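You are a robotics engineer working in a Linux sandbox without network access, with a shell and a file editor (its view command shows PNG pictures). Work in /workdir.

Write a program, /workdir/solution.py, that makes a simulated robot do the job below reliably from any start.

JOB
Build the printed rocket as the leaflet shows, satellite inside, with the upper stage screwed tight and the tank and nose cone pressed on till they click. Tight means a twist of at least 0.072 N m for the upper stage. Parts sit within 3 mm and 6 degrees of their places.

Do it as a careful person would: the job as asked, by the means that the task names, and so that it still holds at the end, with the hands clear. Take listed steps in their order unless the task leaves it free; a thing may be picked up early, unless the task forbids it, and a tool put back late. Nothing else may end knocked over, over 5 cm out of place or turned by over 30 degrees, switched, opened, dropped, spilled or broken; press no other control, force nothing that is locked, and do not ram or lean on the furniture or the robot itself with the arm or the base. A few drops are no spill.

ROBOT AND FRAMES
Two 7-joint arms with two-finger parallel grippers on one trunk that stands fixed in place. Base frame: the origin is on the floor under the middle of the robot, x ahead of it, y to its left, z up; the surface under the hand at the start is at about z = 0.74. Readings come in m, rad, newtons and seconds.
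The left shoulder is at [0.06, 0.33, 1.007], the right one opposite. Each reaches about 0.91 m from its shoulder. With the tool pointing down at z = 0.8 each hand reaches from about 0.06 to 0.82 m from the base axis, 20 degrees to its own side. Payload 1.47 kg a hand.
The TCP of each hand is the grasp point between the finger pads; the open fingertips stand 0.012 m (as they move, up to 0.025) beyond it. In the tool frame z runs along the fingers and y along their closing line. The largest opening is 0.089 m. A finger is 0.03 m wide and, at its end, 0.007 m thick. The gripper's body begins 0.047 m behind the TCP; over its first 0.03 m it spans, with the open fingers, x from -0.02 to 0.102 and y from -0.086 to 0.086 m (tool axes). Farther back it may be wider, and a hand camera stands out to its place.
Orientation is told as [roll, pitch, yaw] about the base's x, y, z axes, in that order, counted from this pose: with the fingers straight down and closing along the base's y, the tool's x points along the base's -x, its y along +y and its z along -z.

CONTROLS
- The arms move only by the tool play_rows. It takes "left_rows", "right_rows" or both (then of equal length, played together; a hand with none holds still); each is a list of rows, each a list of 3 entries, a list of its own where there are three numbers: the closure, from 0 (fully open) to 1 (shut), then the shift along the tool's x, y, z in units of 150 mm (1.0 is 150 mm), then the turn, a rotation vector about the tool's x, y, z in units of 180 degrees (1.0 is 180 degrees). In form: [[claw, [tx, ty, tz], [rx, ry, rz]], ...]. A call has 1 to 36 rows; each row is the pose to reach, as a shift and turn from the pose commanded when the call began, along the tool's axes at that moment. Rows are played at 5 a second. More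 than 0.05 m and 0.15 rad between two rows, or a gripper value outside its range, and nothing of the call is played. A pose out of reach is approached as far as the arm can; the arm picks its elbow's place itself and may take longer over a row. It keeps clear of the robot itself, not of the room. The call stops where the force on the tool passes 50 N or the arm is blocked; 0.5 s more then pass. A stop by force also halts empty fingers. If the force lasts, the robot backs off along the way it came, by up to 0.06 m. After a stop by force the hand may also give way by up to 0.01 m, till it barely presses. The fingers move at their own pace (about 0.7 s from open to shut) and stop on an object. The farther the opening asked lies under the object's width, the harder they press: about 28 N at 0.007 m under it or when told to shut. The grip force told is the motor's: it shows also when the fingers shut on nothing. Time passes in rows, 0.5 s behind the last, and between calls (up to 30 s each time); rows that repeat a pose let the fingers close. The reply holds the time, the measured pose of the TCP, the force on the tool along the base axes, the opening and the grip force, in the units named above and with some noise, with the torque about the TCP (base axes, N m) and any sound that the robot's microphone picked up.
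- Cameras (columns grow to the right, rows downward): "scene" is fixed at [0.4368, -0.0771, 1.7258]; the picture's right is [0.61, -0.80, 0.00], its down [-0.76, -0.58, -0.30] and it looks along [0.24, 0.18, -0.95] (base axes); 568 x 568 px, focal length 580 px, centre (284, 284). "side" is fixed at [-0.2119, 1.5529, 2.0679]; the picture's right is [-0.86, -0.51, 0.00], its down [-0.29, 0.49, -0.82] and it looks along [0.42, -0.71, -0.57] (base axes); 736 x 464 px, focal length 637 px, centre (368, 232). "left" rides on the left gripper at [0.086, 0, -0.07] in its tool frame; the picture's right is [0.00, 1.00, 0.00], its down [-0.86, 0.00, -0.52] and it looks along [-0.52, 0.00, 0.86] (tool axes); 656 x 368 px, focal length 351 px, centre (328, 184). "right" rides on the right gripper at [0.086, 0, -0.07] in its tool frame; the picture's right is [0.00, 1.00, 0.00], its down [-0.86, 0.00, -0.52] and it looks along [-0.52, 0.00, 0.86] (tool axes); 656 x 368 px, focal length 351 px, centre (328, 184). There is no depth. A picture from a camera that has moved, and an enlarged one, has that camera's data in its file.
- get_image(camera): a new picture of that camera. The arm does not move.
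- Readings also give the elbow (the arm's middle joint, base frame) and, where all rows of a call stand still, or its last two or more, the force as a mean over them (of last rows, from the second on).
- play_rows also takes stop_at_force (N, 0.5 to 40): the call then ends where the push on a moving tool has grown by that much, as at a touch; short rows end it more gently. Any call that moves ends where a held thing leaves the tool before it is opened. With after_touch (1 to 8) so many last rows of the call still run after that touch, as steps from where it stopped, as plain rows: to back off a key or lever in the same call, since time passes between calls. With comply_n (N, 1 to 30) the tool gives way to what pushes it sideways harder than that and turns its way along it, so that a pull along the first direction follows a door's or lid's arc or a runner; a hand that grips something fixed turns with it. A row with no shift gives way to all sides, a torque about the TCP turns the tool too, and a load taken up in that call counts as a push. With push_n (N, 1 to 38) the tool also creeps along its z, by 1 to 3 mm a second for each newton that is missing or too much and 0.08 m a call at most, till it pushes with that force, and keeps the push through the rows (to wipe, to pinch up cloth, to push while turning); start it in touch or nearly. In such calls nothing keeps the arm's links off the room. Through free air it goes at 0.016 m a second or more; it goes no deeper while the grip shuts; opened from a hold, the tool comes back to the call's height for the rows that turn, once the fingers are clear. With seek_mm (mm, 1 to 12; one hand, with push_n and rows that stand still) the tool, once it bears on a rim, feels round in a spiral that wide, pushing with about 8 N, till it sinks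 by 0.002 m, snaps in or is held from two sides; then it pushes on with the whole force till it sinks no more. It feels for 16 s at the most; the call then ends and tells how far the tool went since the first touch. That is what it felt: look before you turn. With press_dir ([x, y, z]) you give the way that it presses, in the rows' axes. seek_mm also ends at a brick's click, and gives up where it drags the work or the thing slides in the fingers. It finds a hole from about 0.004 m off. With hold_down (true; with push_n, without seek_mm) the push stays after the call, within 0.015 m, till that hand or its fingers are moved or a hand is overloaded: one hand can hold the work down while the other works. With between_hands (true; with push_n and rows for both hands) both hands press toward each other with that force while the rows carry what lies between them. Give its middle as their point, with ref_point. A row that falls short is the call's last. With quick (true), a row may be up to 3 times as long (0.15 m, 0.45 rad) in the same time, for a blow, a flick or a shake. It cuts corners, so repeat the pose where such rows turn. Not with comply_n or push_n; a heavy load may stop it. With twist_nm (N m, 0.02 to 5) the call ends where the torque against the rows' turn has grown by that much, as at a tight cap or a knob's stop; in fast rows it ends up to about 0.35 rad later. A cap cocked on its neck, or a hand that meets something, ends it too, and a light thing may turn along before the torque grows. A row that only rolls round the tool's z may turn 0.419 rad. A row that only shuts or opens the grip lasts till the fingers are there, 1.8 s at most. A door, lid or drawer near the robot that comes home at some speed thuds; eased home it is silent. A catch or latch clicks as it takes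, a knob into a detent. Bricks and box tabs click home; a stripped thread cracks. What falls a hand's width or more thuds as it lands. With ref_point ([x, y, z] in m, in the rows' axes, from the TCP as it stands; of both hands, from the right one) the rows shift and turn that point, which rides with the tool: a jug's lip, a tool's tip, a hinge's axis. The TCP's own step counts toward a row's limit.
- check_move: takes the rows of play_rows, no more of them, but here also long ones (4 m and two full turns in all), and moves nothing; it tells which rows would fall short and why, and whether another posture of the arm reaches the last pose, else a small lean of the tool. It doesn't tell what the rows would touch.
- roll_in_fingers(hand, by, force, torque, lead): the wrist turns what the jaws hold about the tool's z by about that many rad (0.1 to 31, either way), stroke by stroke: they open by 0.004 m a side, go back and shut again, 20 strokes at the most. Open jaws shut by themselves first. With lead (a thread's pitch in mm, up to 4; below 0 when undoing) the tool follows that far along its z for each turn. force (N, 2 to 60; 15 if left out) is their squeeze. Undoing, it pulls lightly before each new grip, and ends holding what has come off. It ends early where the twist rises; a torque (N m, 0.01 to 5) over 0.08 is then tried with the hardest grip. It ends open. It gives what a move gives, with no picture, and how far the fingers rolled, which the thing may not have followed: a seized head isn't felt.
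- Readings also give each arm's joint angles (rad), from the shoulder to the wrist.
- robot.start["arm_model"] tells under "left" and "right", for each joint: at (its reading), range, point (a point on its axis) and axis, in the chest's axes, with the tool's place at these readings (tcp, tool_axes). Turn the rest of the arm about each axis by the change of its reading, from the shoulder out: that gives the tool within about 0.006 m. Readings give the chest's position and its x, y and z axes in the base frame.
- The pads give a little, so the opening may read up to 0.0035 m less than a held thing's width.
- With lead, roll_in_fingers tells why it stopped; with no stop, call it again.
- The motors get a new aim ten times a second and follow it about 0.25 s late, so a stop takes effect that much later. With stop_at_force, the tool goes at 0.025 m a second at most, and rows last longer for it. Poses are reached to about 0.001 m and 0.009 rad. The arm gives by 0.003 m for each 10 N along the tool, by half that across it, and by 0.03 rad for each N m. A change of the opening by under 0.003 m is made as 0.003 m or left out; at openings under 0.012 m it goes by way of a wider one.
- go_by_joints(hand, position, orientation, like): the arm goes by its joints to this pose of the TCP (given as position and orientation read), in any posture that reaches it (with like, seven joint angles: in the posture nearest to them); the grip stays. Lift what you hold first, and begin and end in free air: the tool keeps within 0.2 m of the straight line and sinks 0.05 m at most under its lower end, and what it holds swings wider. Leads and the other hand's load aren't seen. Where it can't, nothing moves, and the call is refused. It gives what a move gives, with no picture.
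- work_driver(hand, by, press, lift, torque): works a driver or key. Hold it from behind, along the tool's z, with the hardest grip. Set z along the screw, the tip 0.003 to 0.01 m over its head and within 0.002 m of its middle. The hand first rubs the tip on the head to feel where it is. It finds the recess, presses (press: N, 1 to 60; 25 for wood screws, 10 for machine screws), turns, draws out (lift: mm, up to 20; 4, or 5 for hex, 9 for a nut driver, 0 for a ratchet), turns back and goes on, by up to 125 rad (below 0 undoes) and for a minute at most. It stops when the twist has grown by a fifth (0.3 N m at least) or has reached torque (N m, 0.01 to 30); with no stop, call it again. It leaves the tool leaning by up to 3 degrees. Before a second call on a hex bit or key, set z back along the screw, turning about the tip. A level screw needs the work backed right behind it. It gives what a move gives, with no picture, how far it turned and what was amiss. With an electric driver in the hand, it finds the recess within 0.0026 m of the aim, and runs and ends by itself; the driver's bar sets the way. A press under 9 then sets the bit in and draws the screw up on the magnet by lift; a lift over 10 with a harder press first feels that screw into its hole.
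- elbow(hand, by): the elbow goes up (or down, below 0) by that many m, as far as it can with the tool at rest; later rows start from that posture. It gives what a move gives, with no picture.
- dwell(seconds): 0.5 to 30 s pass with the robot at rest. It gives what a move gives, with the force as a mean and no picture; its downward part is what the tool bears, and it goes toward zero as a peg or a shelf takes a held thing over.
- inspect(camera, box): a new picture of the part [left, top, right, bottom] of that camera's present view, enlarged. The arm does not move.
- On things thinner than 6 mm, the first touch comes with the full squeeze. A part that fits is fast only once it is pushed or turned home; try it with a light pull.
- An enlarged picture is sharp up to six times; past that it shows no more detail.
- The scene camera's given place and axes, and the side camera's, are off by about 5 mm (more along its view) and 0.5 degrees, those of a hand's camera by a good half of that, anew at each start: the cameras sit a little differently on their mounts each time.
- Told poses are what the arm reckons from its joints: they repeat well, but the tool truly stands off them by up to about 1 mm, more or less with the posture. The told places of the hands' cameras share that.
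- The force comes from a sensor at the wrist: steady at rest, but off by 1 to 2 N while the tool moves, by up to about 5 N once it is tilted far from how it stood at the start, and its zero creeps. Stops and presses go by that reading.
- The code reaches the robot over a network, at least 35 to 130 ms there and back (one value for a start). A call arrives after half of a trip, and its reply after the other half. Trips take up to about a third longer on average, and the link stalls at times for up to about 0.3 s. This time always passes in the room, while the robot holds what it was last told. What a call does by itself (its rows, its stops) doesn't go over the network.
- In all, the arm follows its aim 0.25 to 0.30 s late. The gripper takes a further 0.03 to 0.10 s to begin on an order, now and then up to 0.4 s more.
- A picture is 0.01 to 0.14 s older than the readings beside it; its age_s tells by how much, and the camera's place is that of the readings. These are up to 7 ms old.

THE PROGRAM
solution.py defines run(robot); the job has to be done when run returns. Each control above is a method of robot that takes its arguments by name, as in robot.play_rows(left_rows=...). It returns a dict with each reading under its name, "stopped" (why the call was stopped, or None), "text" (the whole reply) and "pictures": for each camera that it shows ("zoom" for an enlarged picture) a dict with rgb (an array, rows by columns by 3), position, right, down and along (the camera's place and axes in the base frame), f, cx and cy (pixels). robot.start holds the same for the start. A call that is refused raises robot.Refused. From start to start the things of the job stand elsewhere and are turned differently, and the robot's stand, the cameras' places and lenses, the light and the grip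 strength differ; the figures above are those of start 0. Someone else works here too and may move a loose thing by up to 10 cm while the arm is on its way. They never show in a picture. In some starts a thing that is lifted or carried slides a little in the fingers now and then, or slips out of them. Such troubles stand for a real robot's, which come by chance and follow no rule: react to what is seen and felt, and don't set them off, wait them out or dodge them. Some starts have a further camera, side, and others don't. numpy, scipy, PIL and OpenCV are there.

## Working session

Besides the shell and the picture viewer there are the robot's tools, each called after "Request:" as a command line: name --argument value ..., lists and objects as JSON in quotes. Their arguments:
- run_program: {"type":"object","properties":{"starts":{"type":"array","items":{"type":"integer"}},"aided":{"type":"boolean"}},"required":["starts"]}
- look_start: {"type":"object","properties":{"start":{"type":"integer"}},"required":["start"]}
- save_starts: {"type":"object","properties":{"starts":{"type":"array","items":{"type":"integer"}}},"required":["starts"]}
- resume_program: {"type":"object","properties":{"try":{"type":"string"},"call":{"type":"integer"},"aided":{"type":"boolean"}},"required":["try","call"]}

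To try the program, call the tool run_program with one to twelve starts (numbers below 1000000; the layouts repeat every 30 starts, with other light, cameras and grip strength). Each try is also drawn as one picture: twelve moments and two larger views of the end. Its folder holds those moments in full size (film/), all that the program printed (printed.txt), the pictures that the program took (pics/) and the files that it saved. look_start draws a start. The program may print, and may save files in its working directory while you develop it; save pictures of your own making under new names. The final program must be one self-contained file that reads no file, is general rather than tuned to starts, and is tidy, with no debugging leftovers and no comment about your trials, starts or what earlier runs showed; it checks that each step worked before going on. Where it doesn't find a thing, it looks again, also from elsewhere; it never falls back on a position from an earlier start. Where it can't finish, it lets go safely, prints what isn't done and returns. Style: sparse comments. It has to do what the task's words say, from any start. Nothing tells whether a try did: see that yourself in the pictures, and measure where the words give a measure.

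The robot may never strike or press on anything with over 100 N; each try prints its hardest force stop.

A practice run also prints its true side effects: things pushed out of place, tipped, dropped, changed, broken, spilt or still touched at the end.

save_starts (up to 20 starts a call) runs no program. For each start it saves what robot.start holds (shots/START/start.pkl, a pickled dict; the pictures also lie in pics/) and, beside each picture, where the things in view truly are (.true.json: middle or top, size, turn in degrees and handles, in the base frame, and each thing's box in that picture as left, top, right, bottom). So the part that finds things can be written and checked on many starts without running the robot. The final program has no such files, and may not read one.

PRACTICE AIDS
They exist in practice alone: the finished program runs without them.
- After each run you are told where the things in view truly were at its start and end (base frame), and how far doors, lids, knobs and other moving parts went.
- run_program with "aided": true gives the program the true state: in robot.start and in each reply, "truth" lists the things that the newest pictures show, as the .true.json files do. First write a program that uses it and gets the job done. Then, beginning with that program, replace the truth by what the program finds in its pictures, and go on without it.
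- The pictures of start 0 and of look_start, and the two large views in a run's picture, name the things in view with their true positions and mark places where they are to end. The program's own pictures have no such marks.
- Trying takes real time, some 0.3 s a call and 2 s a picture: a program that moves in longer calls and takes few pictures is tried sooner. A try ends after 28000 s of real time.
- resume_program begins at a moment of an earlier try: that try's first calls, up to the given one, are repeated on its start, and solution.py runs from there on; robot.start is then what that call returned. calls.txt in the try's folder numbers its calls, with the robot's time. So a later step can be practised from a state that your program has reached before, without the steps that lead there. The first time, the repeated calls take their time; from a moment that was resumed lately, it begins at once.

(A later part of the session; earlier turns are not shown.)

Request:
run_program --starts '[110,111,112,113,114,115,116,117,118,119]' --aided true

```text
start 110: the program ran to its end; ended at 469 s after 227 calls; force stops 0; side effects: none; picture: runs/041_start110/film.png
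truly, at the start (base frame, m): rocket stand middle [0.667, 0.045, 0.783], turned -74.0 degrees; rocket fin middle [0.563, 0.317, 0.766], turned -90.0 degrees; rocket fin middle [0.647, 0.317, 0.766], turned -90.0 degrees; rocket fin middle [0.563, 0.227, 0.766], turned -90.0 degrees; rocket fin middle [0.647, 0.227, 0.766], turned -90.0 degrees; rocket booster middle [0.7, 0.32, 0.785], turned 0.0 degrees; rocket booster middle [0.7, 0.23, 0.785], turned 0.0 degrees; rocket collar middle [0.69, -0.216, 0.75], turned -91.0 degrees; model satellite middle [0.541, -0.166, 0.756], turned -91.0 degrees; fuel tank middle [0.668, -0.14, 0.768], turned 127.0 degrees; upper stage middle [0.598, -0.136, 0.764], turned -88.0 degrees; nose cone middle [0.609, -0.209, 0.762], turned -45.0 degrees; fin tray middle [0.625, 0.275, 0.748], turned -90.0 degrees
truly, at the end (base frame, m): rocket stand middle [0.392, -0.001, 0.783], turned -135.0 degrees; rocket fin middle [0.565, 0.325, 0.755], turned -94.0 degrees; rocket fin middle [0.431, -0.002, 0.79], turned 0.0 degrees; rocket fin middle [0.519, 0.193, 0.753], turned 178.0 degrees; rocket fin middle [0.392, -0.04, 0.79], turned -89.0 degrees; rocket booster middle [0.7, 0.32, 0.785], turned 0.0 degrees; rocket booster middle [0.7, 0.23, 0.785], turned 0.0 degrees; rocket collar middle [0.69, -0.216, 0.75], turned -91.0 degrees; model satellite middle [0.541, -0.166, 0.756], turned -91.0 degrees; fuel tank middle [0.668, -0.14, 0.768], turned 127.0 degrees; upper stage middle [0.598, -0.136, 0.764], turned -88.0 degrees; nose cone middle [0.609, -0.209, 0.762], turned -45.0 degrees; fin tray middle [0.624, 0.275, 0.748], turned -90.0 degrees
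Setback: dropped on purpose.
Setback: dropped on purpose.
Setback: the fin slipped out of the fingers.
Setback: dropped on purpose.
Setback: found no way to take the fin.
Setback: found no way to take the fin.
Setback: found no way to take the fin.
Setback: found no way to take the fin.
Setback: found no way to take the fin.
Setback: found no way to take the fin.
Not done: fin, fin.

start 111: the program ran to its end; ended at 310 s after 148 calls; force stops 0; side effects: none; picture: runs/041_start111/film.png
truly, at the start (base frame, m): rocket stand middle [0.64, -0.042, 0.783], turned 29.0 degrees; rocket fin middle [0.616, 0.221, 0.766], turned -90.0 degrees; rocket fin middle [0.7, 0.22, 0.766], turned -90.0 degrees; rocket fin middle [0.616, 0.131, 0.766], turned -90.0 degrees; rocket fin middle [0.7, 0.13, 0.766], turned -90.0 degrees; rocket booster middle [0.753, 0.224, 0.785], turned 0.0 degrees; rocket booster middle [0.753, 0.134, 0.785], turned 0.0 degrees; rocket collar middle [0.746, -0.347, 0.75], turned -147.0 degrees; model satellite middle [0.591, -0.265, 0.756], turned -90.0 degrees; fuel tank middle [0.747, -0.246, 0.768], turned -42.0 degrees; upper stage middle [0.649, -0.244, 0.764], turned 35.0 degrees; nose cone middle [0.641, -0.34, 0.762], turned 128.0 degrees; fin tray middle [0.678, 0.179, 0.748], turned -90.0 degrees; rocket section tray middle [0.675, -0.265, 0.747], turned -90.0 degrees
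truly, at the end (base frame, m): rocket stand middle [0.44, 0.0, 0.783], turned 49.0 degrees; rocket fin middle [0.401, -0.003, 0.79], turned -176.0 degrees; rocket fin middle [0.479, 0.003, 0.79], turned 3.0 degrees; rocket fin middle [0.437, 0.039, 0.79], turned 94.0 degrees; rocket fin middle [0.443, -0.039, 0.79], turned -86.0 degrees; rocket booster middle [0.754, 0.224, 0.785], turned 0.0 degrees; rocket booster middle [0.754, 0.134, 0.785], turned 0.0 degrees; rocket collar middle [0.746, -0.347, 0.75], turned -147.0 degrees; model satellite middle [0.591, -0.265, 0.756], turned -90.0 degrees; fuel tank middle [0.747, -0.246, 0.768], turned -42.0 degrees; upper stage middle [0.649, -0.244, 0.764], turned 35.0 degrees; nose cone middle [0.641, -0.34, 0.762], turned 128.0 degrees
Setback: dropped on purpose.
Setback: dropped on purpose.
Setback: dropped on purpose.
The rocket is built.

start 112: the program ran to its end; ended at 327 s after 162 calls; force stops 0; side effects: none; picture: runs/041_start112/film.png
truly, at the start (base frame, m): rocket stand middle [0.631, -0.049, 0.783], turned 159.0 degrees; rocket fin middle [0.563, 0.216, 0.766], turned -90.0 degrees; rocket fin middle [0.647, 0.216, 0.766], turned -90.0 degrees; rocket fin middle [0.563, 0.126, 0.766], turned -90.0 degrees; rocket fin middle [0.647, 0.126, 0.766], turned -90.0 degrees; rocket booster middle [0.7, 0.22, 0.785], turned 0.0 degrees; rocket booster middle [0.7, 0.13, 0.785], turned 0.0 degrees; rocket collar middle [0.664, -0.287, 0.75], turned -178.0 degrees; model satellite middle [0.541, -0.265, 0.756], turned -90.0 degrees; fuel tank middle [0.687, -0.217, 0.786], turned -85.0 degrees; upper stage middle [0.583, -0.217, 0.764], turned 172.0 degrees; nose cone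 middle [0.55, -0.318, 0.762], turned 146.0 degrees; fin tray middle [0.625, 0.175, 0.748], turned -90.0 degrees
truly, at the end (base frame, m): rocket stand middle [0.39, 0.0, 0.783], turned -135.0 degrees; rocket fin middle [0.39, 0.039, 0.79], turned 90.0 degrees; rocket fin middle [0.429, 0.0, 0.79], turned 0.0 degrees; rocket fin middle [0.39, -0.039, 0.79], turned -89.0 degrees; rocket fin middle [0.351, 0.0, 0.79], turned -180.0 degrees; rocket booster middle [0.7, 0.22, 0.785], turned 0.0 degrees; rocket booster middle [0.7, 0.13, 0.785], turned 0.0 degrees; rocket collar middle [0.664, -0.287, 0.75], turned -178.0 degrees; model satellite middle [0.541, -0.265, 0.756], turned -90.0 degrees; fuel tank middle [0.687, -0.217, 0.786], turned -85.0 degrees; upper stage middle [0.583, -0.217, 0.764], turned 172.0 degrees; nose cone middle [0.55, -0.318, 0.762], turned 146.0 degrees
Setback: dropped on purpose.
Setback: dropped on purpose.
Setback: dropped on purpose.
Setback: the fin slipped out of the fingers.
The rocket is built.

start 113: the program ran to its end; ended at 384 s after 192 calls; force stops 0; side effects: none; picture: runs/041_start113/film.png
truly, at the start (base frame, m): rocket stand middle [0.638, 0.055, 0.783], turned -14.0 degrees; rocket fin middle [0.663, 0.316, 0.766], turned -90.0 degrees; rocket fin middle [0.747, 0.316, 0.766], turned -90.0 degrees; rocket fin middle [0.663, 0.226, 0.766], turned -90.0 degrees; rocket fin middle [0.747, 0.226, 0.766], turned -90.0 degrees; rocket booster middle [0.8, 0.32, 0.785], turned 0.0 degrees; rocket booster middle [0.8, 0.23, 0.785], turned 0.0 degrees; rocket collar middle [0.753, -0.216, 0.75], turned 111.0 degrees; model satellite middle [0.625, -0.169, 0.756], turned -90.0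 degrees; fuel tank middle [0.755, -0.14, 0.768], turned -7.0 degrees; upper stage middle [0.689, -0.117, 0.764], turned -90.0 degrees; nose cone middle [0.673, -0.211, 0.762], turned -112.0 degrees
truly, at the end (base frame, m): rocket stand middle [0.47, 0.001, 0.783], turned 51.0 degrees; rocket fin middle [0.509, 0.005, 0.79], turned 6.0 degrees; rocket fin middle [0.432, -0.004, 0.79], turned -174.0 degrees; rocket fin middle [0.475, -0.038, 0.79], turned -84.0 degrees; rocket fin middle [0.466, 0.039, 0.79], turned 97.0 degrees; rocket booster middle [0.8, 0.32, 0.785], turned 0.0 degrees; rocket booster middle [0.8, 0.23, 0.785], turned 0.0 degrees; rocket collar middle [0.753, -0.216, 0.75], turned 111.0 degrees; model satellite middle [0.625, -0.169, 0.756], turned -90.0 degrees; fuel tank middle [0.755, -0.14, 0.768], turned -7.0 degrees; upper stage middle [0.689, -0.117, 0.764], turned -90.0 degrees; nose cone middle [0.673, -0.211, 0.762], turned -112.0 degrees
Setback: dropped on purpose.
Setback: dropped on purpose.
Setback: dropped on purpose.
The rocket is built.

start 114: the program ran to its end; ended at 372 s after 192 calls; force stops 0; side effects: none; picture: runs/041_start114/film.png
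truly, at the start (base frame, m): rocket stand middle [0.573, -0.003, 0.783], turned 20.0 degrees; rocket fin middle [0.563, 0.267, 0.766], turned -90.0 degrees; rocket fin middle [0.647, 0.267, 0.766], turned -90.0 degrees; rocket fin middle [0.563, 0.177, 0.766], turned -90.0 degrees; rocket fin middle [0.647, 0.177, 0.766], turned -90.0 degrees; rocket booster middle [0.7, 0.27, 0.785], turned 0.0 degrees; rocket booster middle [0.7, 0.18, 0.785], turned 0.0 degrees; rocket collar middle [0.689, -0.266, 0.75], turned -91.0 degrees; model satellite middle [0.54, -0.214, 0.756], turned -91.0 degrees; fuel tank middle [0.687, -0.169, 0.786], turned -86.0 degrees; upper stage middle [0.623, -0.189, 0.764], turned 78.0 degrees; nose cone middle [0.639, -0.275, 0.762], turned -23.0 degrees; fin tray middle [0.625, 0.225, 0.748], turned -90.0 degrees; rocket section tray middle [0.624, -0.216, 0.747], turned -91.0 degrees
truly, at the end (base frame, m): rocket stand middle [0.392, -0.001, 0.783], turned 45.0 degrees; rocket fin middle [0.392, 0.037, 0.79], turned 90.0 degrees; rocket fin middle [0.354, -0.002, 0.79], turned -180.0 degrees; rocket fin middle [0.431, -0.001, 0.79], turned 0.0 degrees; rocket fin middle [0.393, -0.04, 0.79], turned -90.0 degrees; rocket booster middle [0.7, 0.271, 0.785], turned 0.0 degrees; rocket booster middle [0.699, 0.182, 0.785], turned 0.0 degrees; rocket collar middle [0.689, -0.266, 0.75], turned -91.0 degrees; model satellite middle [0.54, -0.214, 0.756], turned -91.0 degrees; fuel tank middle [0.687, -0.169, 0.786], turned -86.0 degrees; upper stage middle [0.623, -0.189, 0.764], turned 78.0 degrees; nose cone middle [0.639, -0.275, 0.762], turned -23.0 degrees
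Setback: dropped on purpose.
Setback: the fin slipped out of the fingers.
Setback: dropped on purpose.
The rocket is built.

start 115: the program ran to its end; ended at 405 s after 198 calls; force stops 0; side effects: none; picture: runs/041_start115/film.png
truly, at the start (base frame, m): rocket stand middle [0.578, -0.101, 0.783], turned -169.0 degrees; rocket fin middle [0.569, 0.174, 0.766], turned -95.0 degrees; rocket fin middle [0.653, 0.166, 0.766], turned -95.0 degrees; rocket fin middle [0.561, 0.084, 0.766], turned -95.0 degrees; rocket fin middle [0.644, 0.077, 0.766], turned -95.0 degrees; rocket booster middle [0.706, 0.165, 0.785], turned -5.0 degrees; rocket booster middle [0.698, 0.076, 0.785], turned -5.0 degrees; rocket collar middle [0.681, -0.348, 0.75], turned 134.0 degrees; model satellite middle [0.541, -0.315, 0.756], turned -90.0 degrees; fuel tank middle [0.687, -0.267, 0.786], turned -85.0 degrees; upper stage middle [0.601, -0.308, 0.764], turned 40.0 degrees; nose cone middle [0.605, -0.367, 0.773], turned -90.0 degrees; fin tray middle [0.627, 0.127, 0.748], turned -95.0 degrees; rocket section tray middle [0.625, -0.315, 0.747], turned -90.0 degrees
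truly, at the end (base frame, m): rocket stand middle [0.393, 0.002, 0.783], turned -135.0 degrees; rocket fin middle [0.393, -0.037, 0.79], turned -89.0 degrees; rocket fin middle [0.432, 0.003, 0.79], turned 0.0 degrees; rocket fin middle [0.393, 0.041, 0.79], turned 90.0 degrees; rocket fin middle [0.354, 0.002, 0.79], turned -180.0 degrees; rocket booster middle [0.706, 0.165, 0.785], turned -5.0 degrees; rocket booster middle [0.697, 0.075, 0.785], turned -5.0 degrees; rocket collar middle [0.681, -0.348, 0.75], turned 134.0 degrees; model satellite middle [0.541, -0.315, 0.756], turned -90.0 degrees; fuel tank middle [0.687, -0.267, 0.786], turned -85.0 degrees; upper stage middle [0.601, -0.308, 0.764], turned 40.0 degrees; nose cone middle [0.605, -0.367, 0.773], turned -90.0 degrees; rocket section tray middle [0.625, -0.315, 0.747], turned -90.0 degrees
Setback: dropped on purpose.
Setback: dropped on purpose.
Setback: dropped on purpose.
The rocket is built.

start 116: the program ran to its end; ended at 322 s after 159 calls; force stops 0; side effects: none; picture: runs/041_start116/film.png
truly, at the start (base frame, m): rocket stand middle [0.535, 0.082, 0.783], turned -2.0 degrees; rocket fin middle [0.566, 0.322, 0.766], turned -91.0 degrees; rocket fin middle [0.65, 0.32, 0.766], turned -91.0 degrees; rocket fin middle [0.564, 0.232, 0.766], turned -91.0 degrees; rocket fin middle [0.648, 0.23, 0.766], turned -91.0 degrees; rocket booster middle [0.703, 0.322, 0.785], turned -1.0 degrees; rocket booster middle [0.701, 0.232, 0.785], turned -1.0 degrees; rocket collar middle [0.691, -0.213, 0.75], turned -90.0 degrees; model satellite middle [0.541, -0.165, 0.756], turned -90.0 degrees; fuel tank middle [0.674, -0.137, 0.768], turned -132.0 degrees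; upper stage middle [0.554, -0.121, 0.764], turned 20.0 degrees; nose cone middle [0.556, -0.216, 0.762], turned -150.0 degrees; fin tray middle [0.627, 0.279, 0.748], turned -91.0 degrees; rocket section tray middle [0.625, -0.165, 0.747], turned -90.0 degrees
truly, at the end (base frame, m): rocket stand middle [0.401, -0.001, 0.783], turned 45.0 degrees; rocket fin middle [0.44, 0.0, 0.79], turned 0.0 degrees; rocket fin middle [0.401, -0.04, 0.79], turned -89.0 degrees; rocket fin middle [0.401, 0.038, 0.79], turned 89.0 degrees; rocket fin middle [0.362, -0.001, 0.79], turned -180.0 degrees; rocket booster middle [0.701, 0.322, 0.785], turned -1.0 degrees; rocket booster middle [0.699, 0.232, 0.785], turned -1.0 degrees; rocket collar middle [0.691, -0.213, 0.75], turned -90.0 degrees; model satellite middle [0.541, -0.165, 0.756], turned -90.0 degrees; fuel tank middle [0.674, -0.137, 0.768], turned -132.0 degrees; upper stage middle [0.554, -0.121, 0.764], turned 20.0 degrees; nose cone middle [0.556, -0.216, 0.762], turned -150.0 degrees; fin tray middle [0.625, 0.279, 0.748], turned -91.0 degrees
Setback: dropped on purpose.
Setback: dropped on purpose.
Setback: the fin slipped out of the fingers.
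Setback: dropped on purpose.
The rocket is built.

start 117: the program ran to its end; ended at 285 s after 139 calls; force stops 0; side effects: none; picture: runs/041_start117/film.png
truly, at the start (base frame, m): rocket stand middle [0.643, 0.071, 0.783], turned -80.0 degrees; rocket fin middle [0.613, 0.316, 0.766], turned -90.0 degrees; rocket fin middle [0.697, 0.316, 0.766], turned -90.0 degrees; rocket fin middle [0.613, 0.226, 0.766], turned -90.0 degrees; rocket fin middle [0.697, 0.226, 0.766], turned -90.0 degrees; rocket booster middle [0.75, 0.32, 0.785], turned 0.0 degrees; rocket booster middle [0.75, 0.23, 0.785], turned 0.0 degrees; rocket collar middle [0.741, -0.213, 0.75], turned -90.0 degrees; model satellite middle [0.591, -0.165, 0.756], turned -90.0 degrees; fuel tank middle [0.737, -0.117, 0.786], turned -85.0 degrees; upper stage middle [0.638, -0.131, 0.764], turned 56.0 degrees; nose cone middle [0.662, -0.205, 0.762], turned 14.0 degrees; rocket section tray middle [0.675, -0.165, 0.747], turned -90.0 degrees; fin tray middle [0.675, 0.275, 0.748], turned -90.0 degrees
truly, at the end (base frame, m): rocket stand middle [0.437, 0.001, 0.783], turned -131.0 degrees; rocket fin middle [0.44, -0.038, 0.79], turned -86.0 degrees; rocket fin middle [0.476, 0.003, 0.79], turned 4.0 degrees; rocket fin middle [0.435, 0.039, 0.79], turned 94.0 degrees; rocket fin middle [0.398, -0.002, 0.79], turned -176.0 degrees; rocket booster middle [0.75, 0.32, 0.785], turned 0.0 degrees; rocket booster middle [0.75, 0.23, 0.785], turned 0.0 degrees; rocket collar middle [0.741, -0.213, 0.75], turned -90.0 degrees; model satellite middle [0.591, -0.165, 0.756], turned -90.0 degrees; fuel tank middle [0.737, -0.117, 0.786], turned -85.0 degrees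; upper stage middle [0.638, -0.131, 0.764], turned 56.0 degrees; nose cone middle [0.662, -0.205, 0.762], turned 14.0 degrees
Setback: dropped on purpose.
Setback: dropped on purpose.
Setback: dropped on purpose.
The rocket is built.

start 118: the program ran to its end; ended at 369 s after 183 calls; force stops 0; side effects: none; picture: runs/041_start118/film.png
truly, at the start (base frame, m): rocket stand middle [0.689, 0.006, 0.783], turned -162.0 degrees; rocket fin middle [0.613, 0.267, 0.766], turned -90.0 degrees; rocket fin middle [0.697, 0.267, 0.766], turned -90.0 degrees; rocket fin middle [0.613, 0.177, 0.766], turned -90.0 degrees; rocket fin middle [0.697, 0.177, 0.766], turned -90.0 degrees; rocket booster middle [0.75, 0.27, 0.785], turned 0.0 degrees; rocket booster middle [0.75, 0.18, 0.785], turned 0.0 degrees; rocket collar middle [0.711, -0.244, 0.75], turned -179.0 degrees; model satellite middle [0.591, -0.215, 0.756], turned -90.0 degrees; fuel tank middle [0.737, -0.167, 0.786], turned -85.0 degrees; upper stage middle [0.655, -0.163, 0.764], turned -90.0 degrees; nose cone middle [0.618, -0.287, 0.762], turned -36.0 degrees; teal t-shirt middle [0.807, -0.552, 0.788], its own corners (two of the hem, then the upper outer ends) [[0.713, -0.56, 0.747], [0.818, -0.533, 0.746], [0.727, -0.681, 0.756], [0.738, -0.492, 0.745]], the middle of its top edge [0.918, -0.584, 0.749], 12% lying open; wash basket middle [0.815, -0.575, 0.782], turned -90.0 degrees
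truly, at the end (base frame, m): rocket stand middle [0.439, 0.003, 0.783], turned 49.0 degrees; rocket fin middle [0.477, 0.006, 0.79], turned 4.0 degrees; rocket fin middle [0.4, 0.0, 0.79], turned -176.0 degrees; rocket fin middle [0.441, -0.036, 0.79], turned -86.0 degrees; rocket fin middle [0.436, 0.042, 0.79], turned 94.0 degrees; rocket booster middle [0.751, 0.27, 0.785], turned 0.0 degrees; rocket booster middle [0.75, 0.18, 0.785], turned 0.0 degrees; rocket collar middle [0.711, -0.244, 0.75], turned -179.0 degrees; model satellite middle [0.591, -0.215, 0.756], turned -90.0 degrees; fuel tank middle [0.737, -0.167, 0.786], turned -85.0 degrees; upper stage middle [0.655, -0.163, 0.764], turned -90.0 degrees; nose cone middle [0.618, -0.287, 0.762], turned -36.0 degrees
Setback: dropped on purpose.
Setback: dropped on purpose.
Setback: dropped on purpose.
Setback: the fin has to be taken anew.
The rocket is built.

start 119: the program ran to its end; ended at 423 s after 252 calls; force stops 0; side effects: none; picture: runs/041_start119/film.png
truly, at the start (base frame, m): rocket stand middle [0.622, 0.06, 0.783], turned -75.0 degrees; rocket fin middle [0.563, 0.317, 0.766], turned -90.0 degrees; rocket fin middle [0.647, 0.317, 0.766], turned -90.0 degrees; rocket fin middle [0.563, 0.227, 0.766], turned -90.0 degrees; rocket fin middle [0.647, 0.227, 0.766], turned -90.0 degrees; rocket booster middle [0.7, 0.32, 0.785], turned 0.0 degrees; rocket booster middle [0.7, 0.23, 0.785], turned 0.0 degrees; rocket collar middle [0.667, -0.248, 0.75], turned -59.0 degrees; model satellite middle [0.532, -0.159, 0.756], turned -93.0 degrees; fuel tank middle [0.681, -0.119, 0.786], turned -88.0 degrees; upper stage middle [0.599, -0.111, 0.764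], turned -93.0 degrees; nose cone middle [0.591, -0.203, 0.762], turned -119.0 degrees; rocket section tray middle [0.616, -0.164, 0.747], turned -93.0 degrees; fin tray middle [0.625, 0.275, 0.748], turned -90.0 degrees
truly, at the end (base frame, m): rocket stand middle [0.395, 0.001, 0.783], turned -134.0 degrees; rocket fin middle [0.39, 0.201, 0.762], turned -120.0 degrees; rocket fin middle [0.331, 0.2, 0.762], turned -120.0 degrees; rocket fin middle [0.436, -0.004, 0.774], turned -81.0 degrees; rocket fin middle [0.396, -0.037, 0.79], turned -89.0 degrees; rocket booster middle [0.7, 0.32, 0.785], turned 0.0 degrees; rocket booster middle [0.7, 0.23, 0.785], turned 0.0 degrees; rocket collar middle [0.667, -0.248, 0.75], turned -59.0 degrees; model satellite middle [0.532, -0.159, 0.756], turned -93.0 degrees; fuel tank middle [0.681, -0.119, 0.786], turned -88.0 degrees; upper stage middle [0.599, -0.111, 0.764], turned -93.0 degrees; nose cone middle [0.591, -0.203, 0.762], turned -119.0 degrees; fin tray middle [0.625, 0.275, 0.748], turned -90.0 degrees
Setback: dropped on purpose.
Setback: found no way to take the fin.
Setback: found no way to take the fin.
Setback: found no way to take the fin.
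Setback: min() iterable argument is empty.
Setback: cannot reach a place for the fin.
Setback: cannot reach a place for the fin.
Setback: cannot reach a place for the fin.
Setback: cannot reach a place for the fin.
Setback: cannot reach a place for the fin.
Not done: fin, fin, fin.
```

```bash
cd /workdir; for s in 110 119; do grep -v -e detect -e seat -e thud runs/041_start$s/log.txt | cut -c1-150 | tail -n +6 | head -24; echo; done
```

```text
[43 89s] DROP fin 0.18 [545.2 194.9 834.4][  0.   -0.  -89.6]
[44 90s] !! dropped on purpose
[66 142s] MOUNTED fin 0.1 -> 0.1
[76 158s] DROP fin 0.07 [570.  315.7 815.2][  -0.1   -0.1 -108. ]
[77 159s] !! dropped on purpose
[96 196s] EXAMINE fin 0.22 [92, 94, 96] [412.4 -10.2 799.9] [418.7  21.4 804.2][-104.9   51.4    4.8]
[102 215s] refind failed nose cone
[116 250s] MOUNTED fin 0.3 -> 0.3
[127 266s]     go_by_joints stopped (left hand): the held thing left the tool; the commanded pose is now the measured one []
[127 266s] !! the fin slipped out of the fingers
[146 296s] EXAMINE fin 0.26 [142, 144, 146] [393.9 -28.4 810.9] [414.2 -52.4 819.3][101.9  67.9  39.3]
[158 321s] EXAMINE fin 0.65 [154, 156, 158] [528.5 219.2 752.4] [548.5 194.2 747. ][ 83.1  89.1 102.4]
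[167 342s] DROP fin 0.16 [528.3 188.1 784.4][83.3 88.8 99.1]
[168 343s] !! dropped on purpose
[187 375s] EXAMINE fin 0.24 [183, 185, 187] [393.  -29.3 808.8] [413.6 -52.5 818.7][103.4  70.5  38.6]
[196 397s] EXAMINE fin 0.86 [192, 194, 196] [565.1 325.4 756. ] [588.9 346.1 748. ][176.4  89.6 109.6]
[196 397s] refind failed nose cone
[196 397s] !! found no way to take the fin
[202 409s] EXAMINE fin 0.82 [198, 200, 202] [565.3 325.3 756. ] [589. 346. 748.][176.5  89.7 109.7]
[202 409s] refind failed nose cone
[202 409s] !! found no way to take the fin
[208 424s] EXAMINE fin 0.69 [204, 206, 208] [518.9 193.8 753. ] [541.1 170.5 748.3][ 88.2  91.2 102.8]
[208 424s] !! found no way to take the fin
[214 438s] EXAMINE fin 0.69 [210, 212, 214] [518.9 194.  753.2] [540.9 170.6 748.2][ 88.   91.2 103.5]

[42 91s] DROP fin 0.84 [433.3  15.8 834.8][ -0.   -0.  -89.2]
[43 93s] !! dropped on purpose
[54 118s] EXAMINE fin 0.28 [50, 52, 54] [387.4   9.  823.8] [402.6  37.7 825.9][-92.5  54.1 -36.3]
[63 144s] refind failed fin
[69 150s] EXAMINE fin 0.67 [65, 67, 69] [433.2  -7.8 775.5] [432.9  15.6 752.9][ -0.   -0.2 -89.3]
[69 150s] DRAG fin towed [0. 0. 0.] tilt 17 got [-1.4   0.07  1.97] 1
[81 174s] DRAG fin towed [0. 0. 0.] tilt 17 got [-0.51  0.61 -1.88] 0
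[93 190s] DRAG fin towed [0. 0. 0.] tilt 17 got [-0.36  0.44 -0.03] 0
[105 206s] DRAG fin towed [0. 0. 0.] tilt 17 got [ 0.62  0.47 -0.01] 0
[108 209s] !! found no way to take the fin
[127 244s] MOUNTED fin -0.3 -> -0.3
[136 258s] DRAG fin towed [0. 0. 0.] tilt 17 got [0.33 1.2  0.03] 1
[148 275s] DRAG fin towed [0. 0. 0.] tilt 17 got [0.54 0.58 0.05] 1
[157 288s] DRAG fin towed [0. 0. 0.] tilt 17 got [ 1.1   0.07 -0.02] 1
[166 301s] DRAG fin towed [0. 0. 0.] tilt 17 got [ 0.31  0.6  -0.01] 1
[175 314s] DRAG fin towed [0. 0. 0.] tilt 17 got [-0.42  0.76  0.11] 0
[178 317s] !! found no way to take the fin
[190 332s] DRAG fin towed [0. 0. 0.] tilt 17 got [0.39 0.13 0.4 ] 0
[199 345s] DRAG fin towed [0. 0. 0.] tilt 17 got [0.01 0.18 0.14] 0
[211 362s] DRAG fin towed [0. 0. 0.] tilt 17 got [0.76 0.87 0.36] 1
[223 378s] DRAG fin towed [0. 0. 0.] tilt 17 got [ 0.12  0.46 -0.01] 0
[226 381s] !! found no way to take the fin
[234 394s] !! cannot reach a place for the fin
[234 394s] !! cannot reach a place for the fin
```

```bash
cd /workdir; ls; wc -l src/*.py
```

```text
__pycache__
build.py
dev
ls_true.py
mont.py
pics
runs
shots
sm.sh
solution.py
solution_v1.txt
src
src_bak1
src_bak2
src_bak3
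src_bak4
src_bak5
src_bak6
src_bak7
start0
tr.sh
v
   20 src/s0_head.py
  192 src/s1_geom.py
  146 src/s2_parts.py
  377 src/s3_vision.py
  193 src/s4_arm.py
  193 src/s5_plan.py
  230 src/s6_job.py
  264 src/s7_hands.py
  272 src/s8_job.py
    7 src/s9_run.py
 1894 total
```

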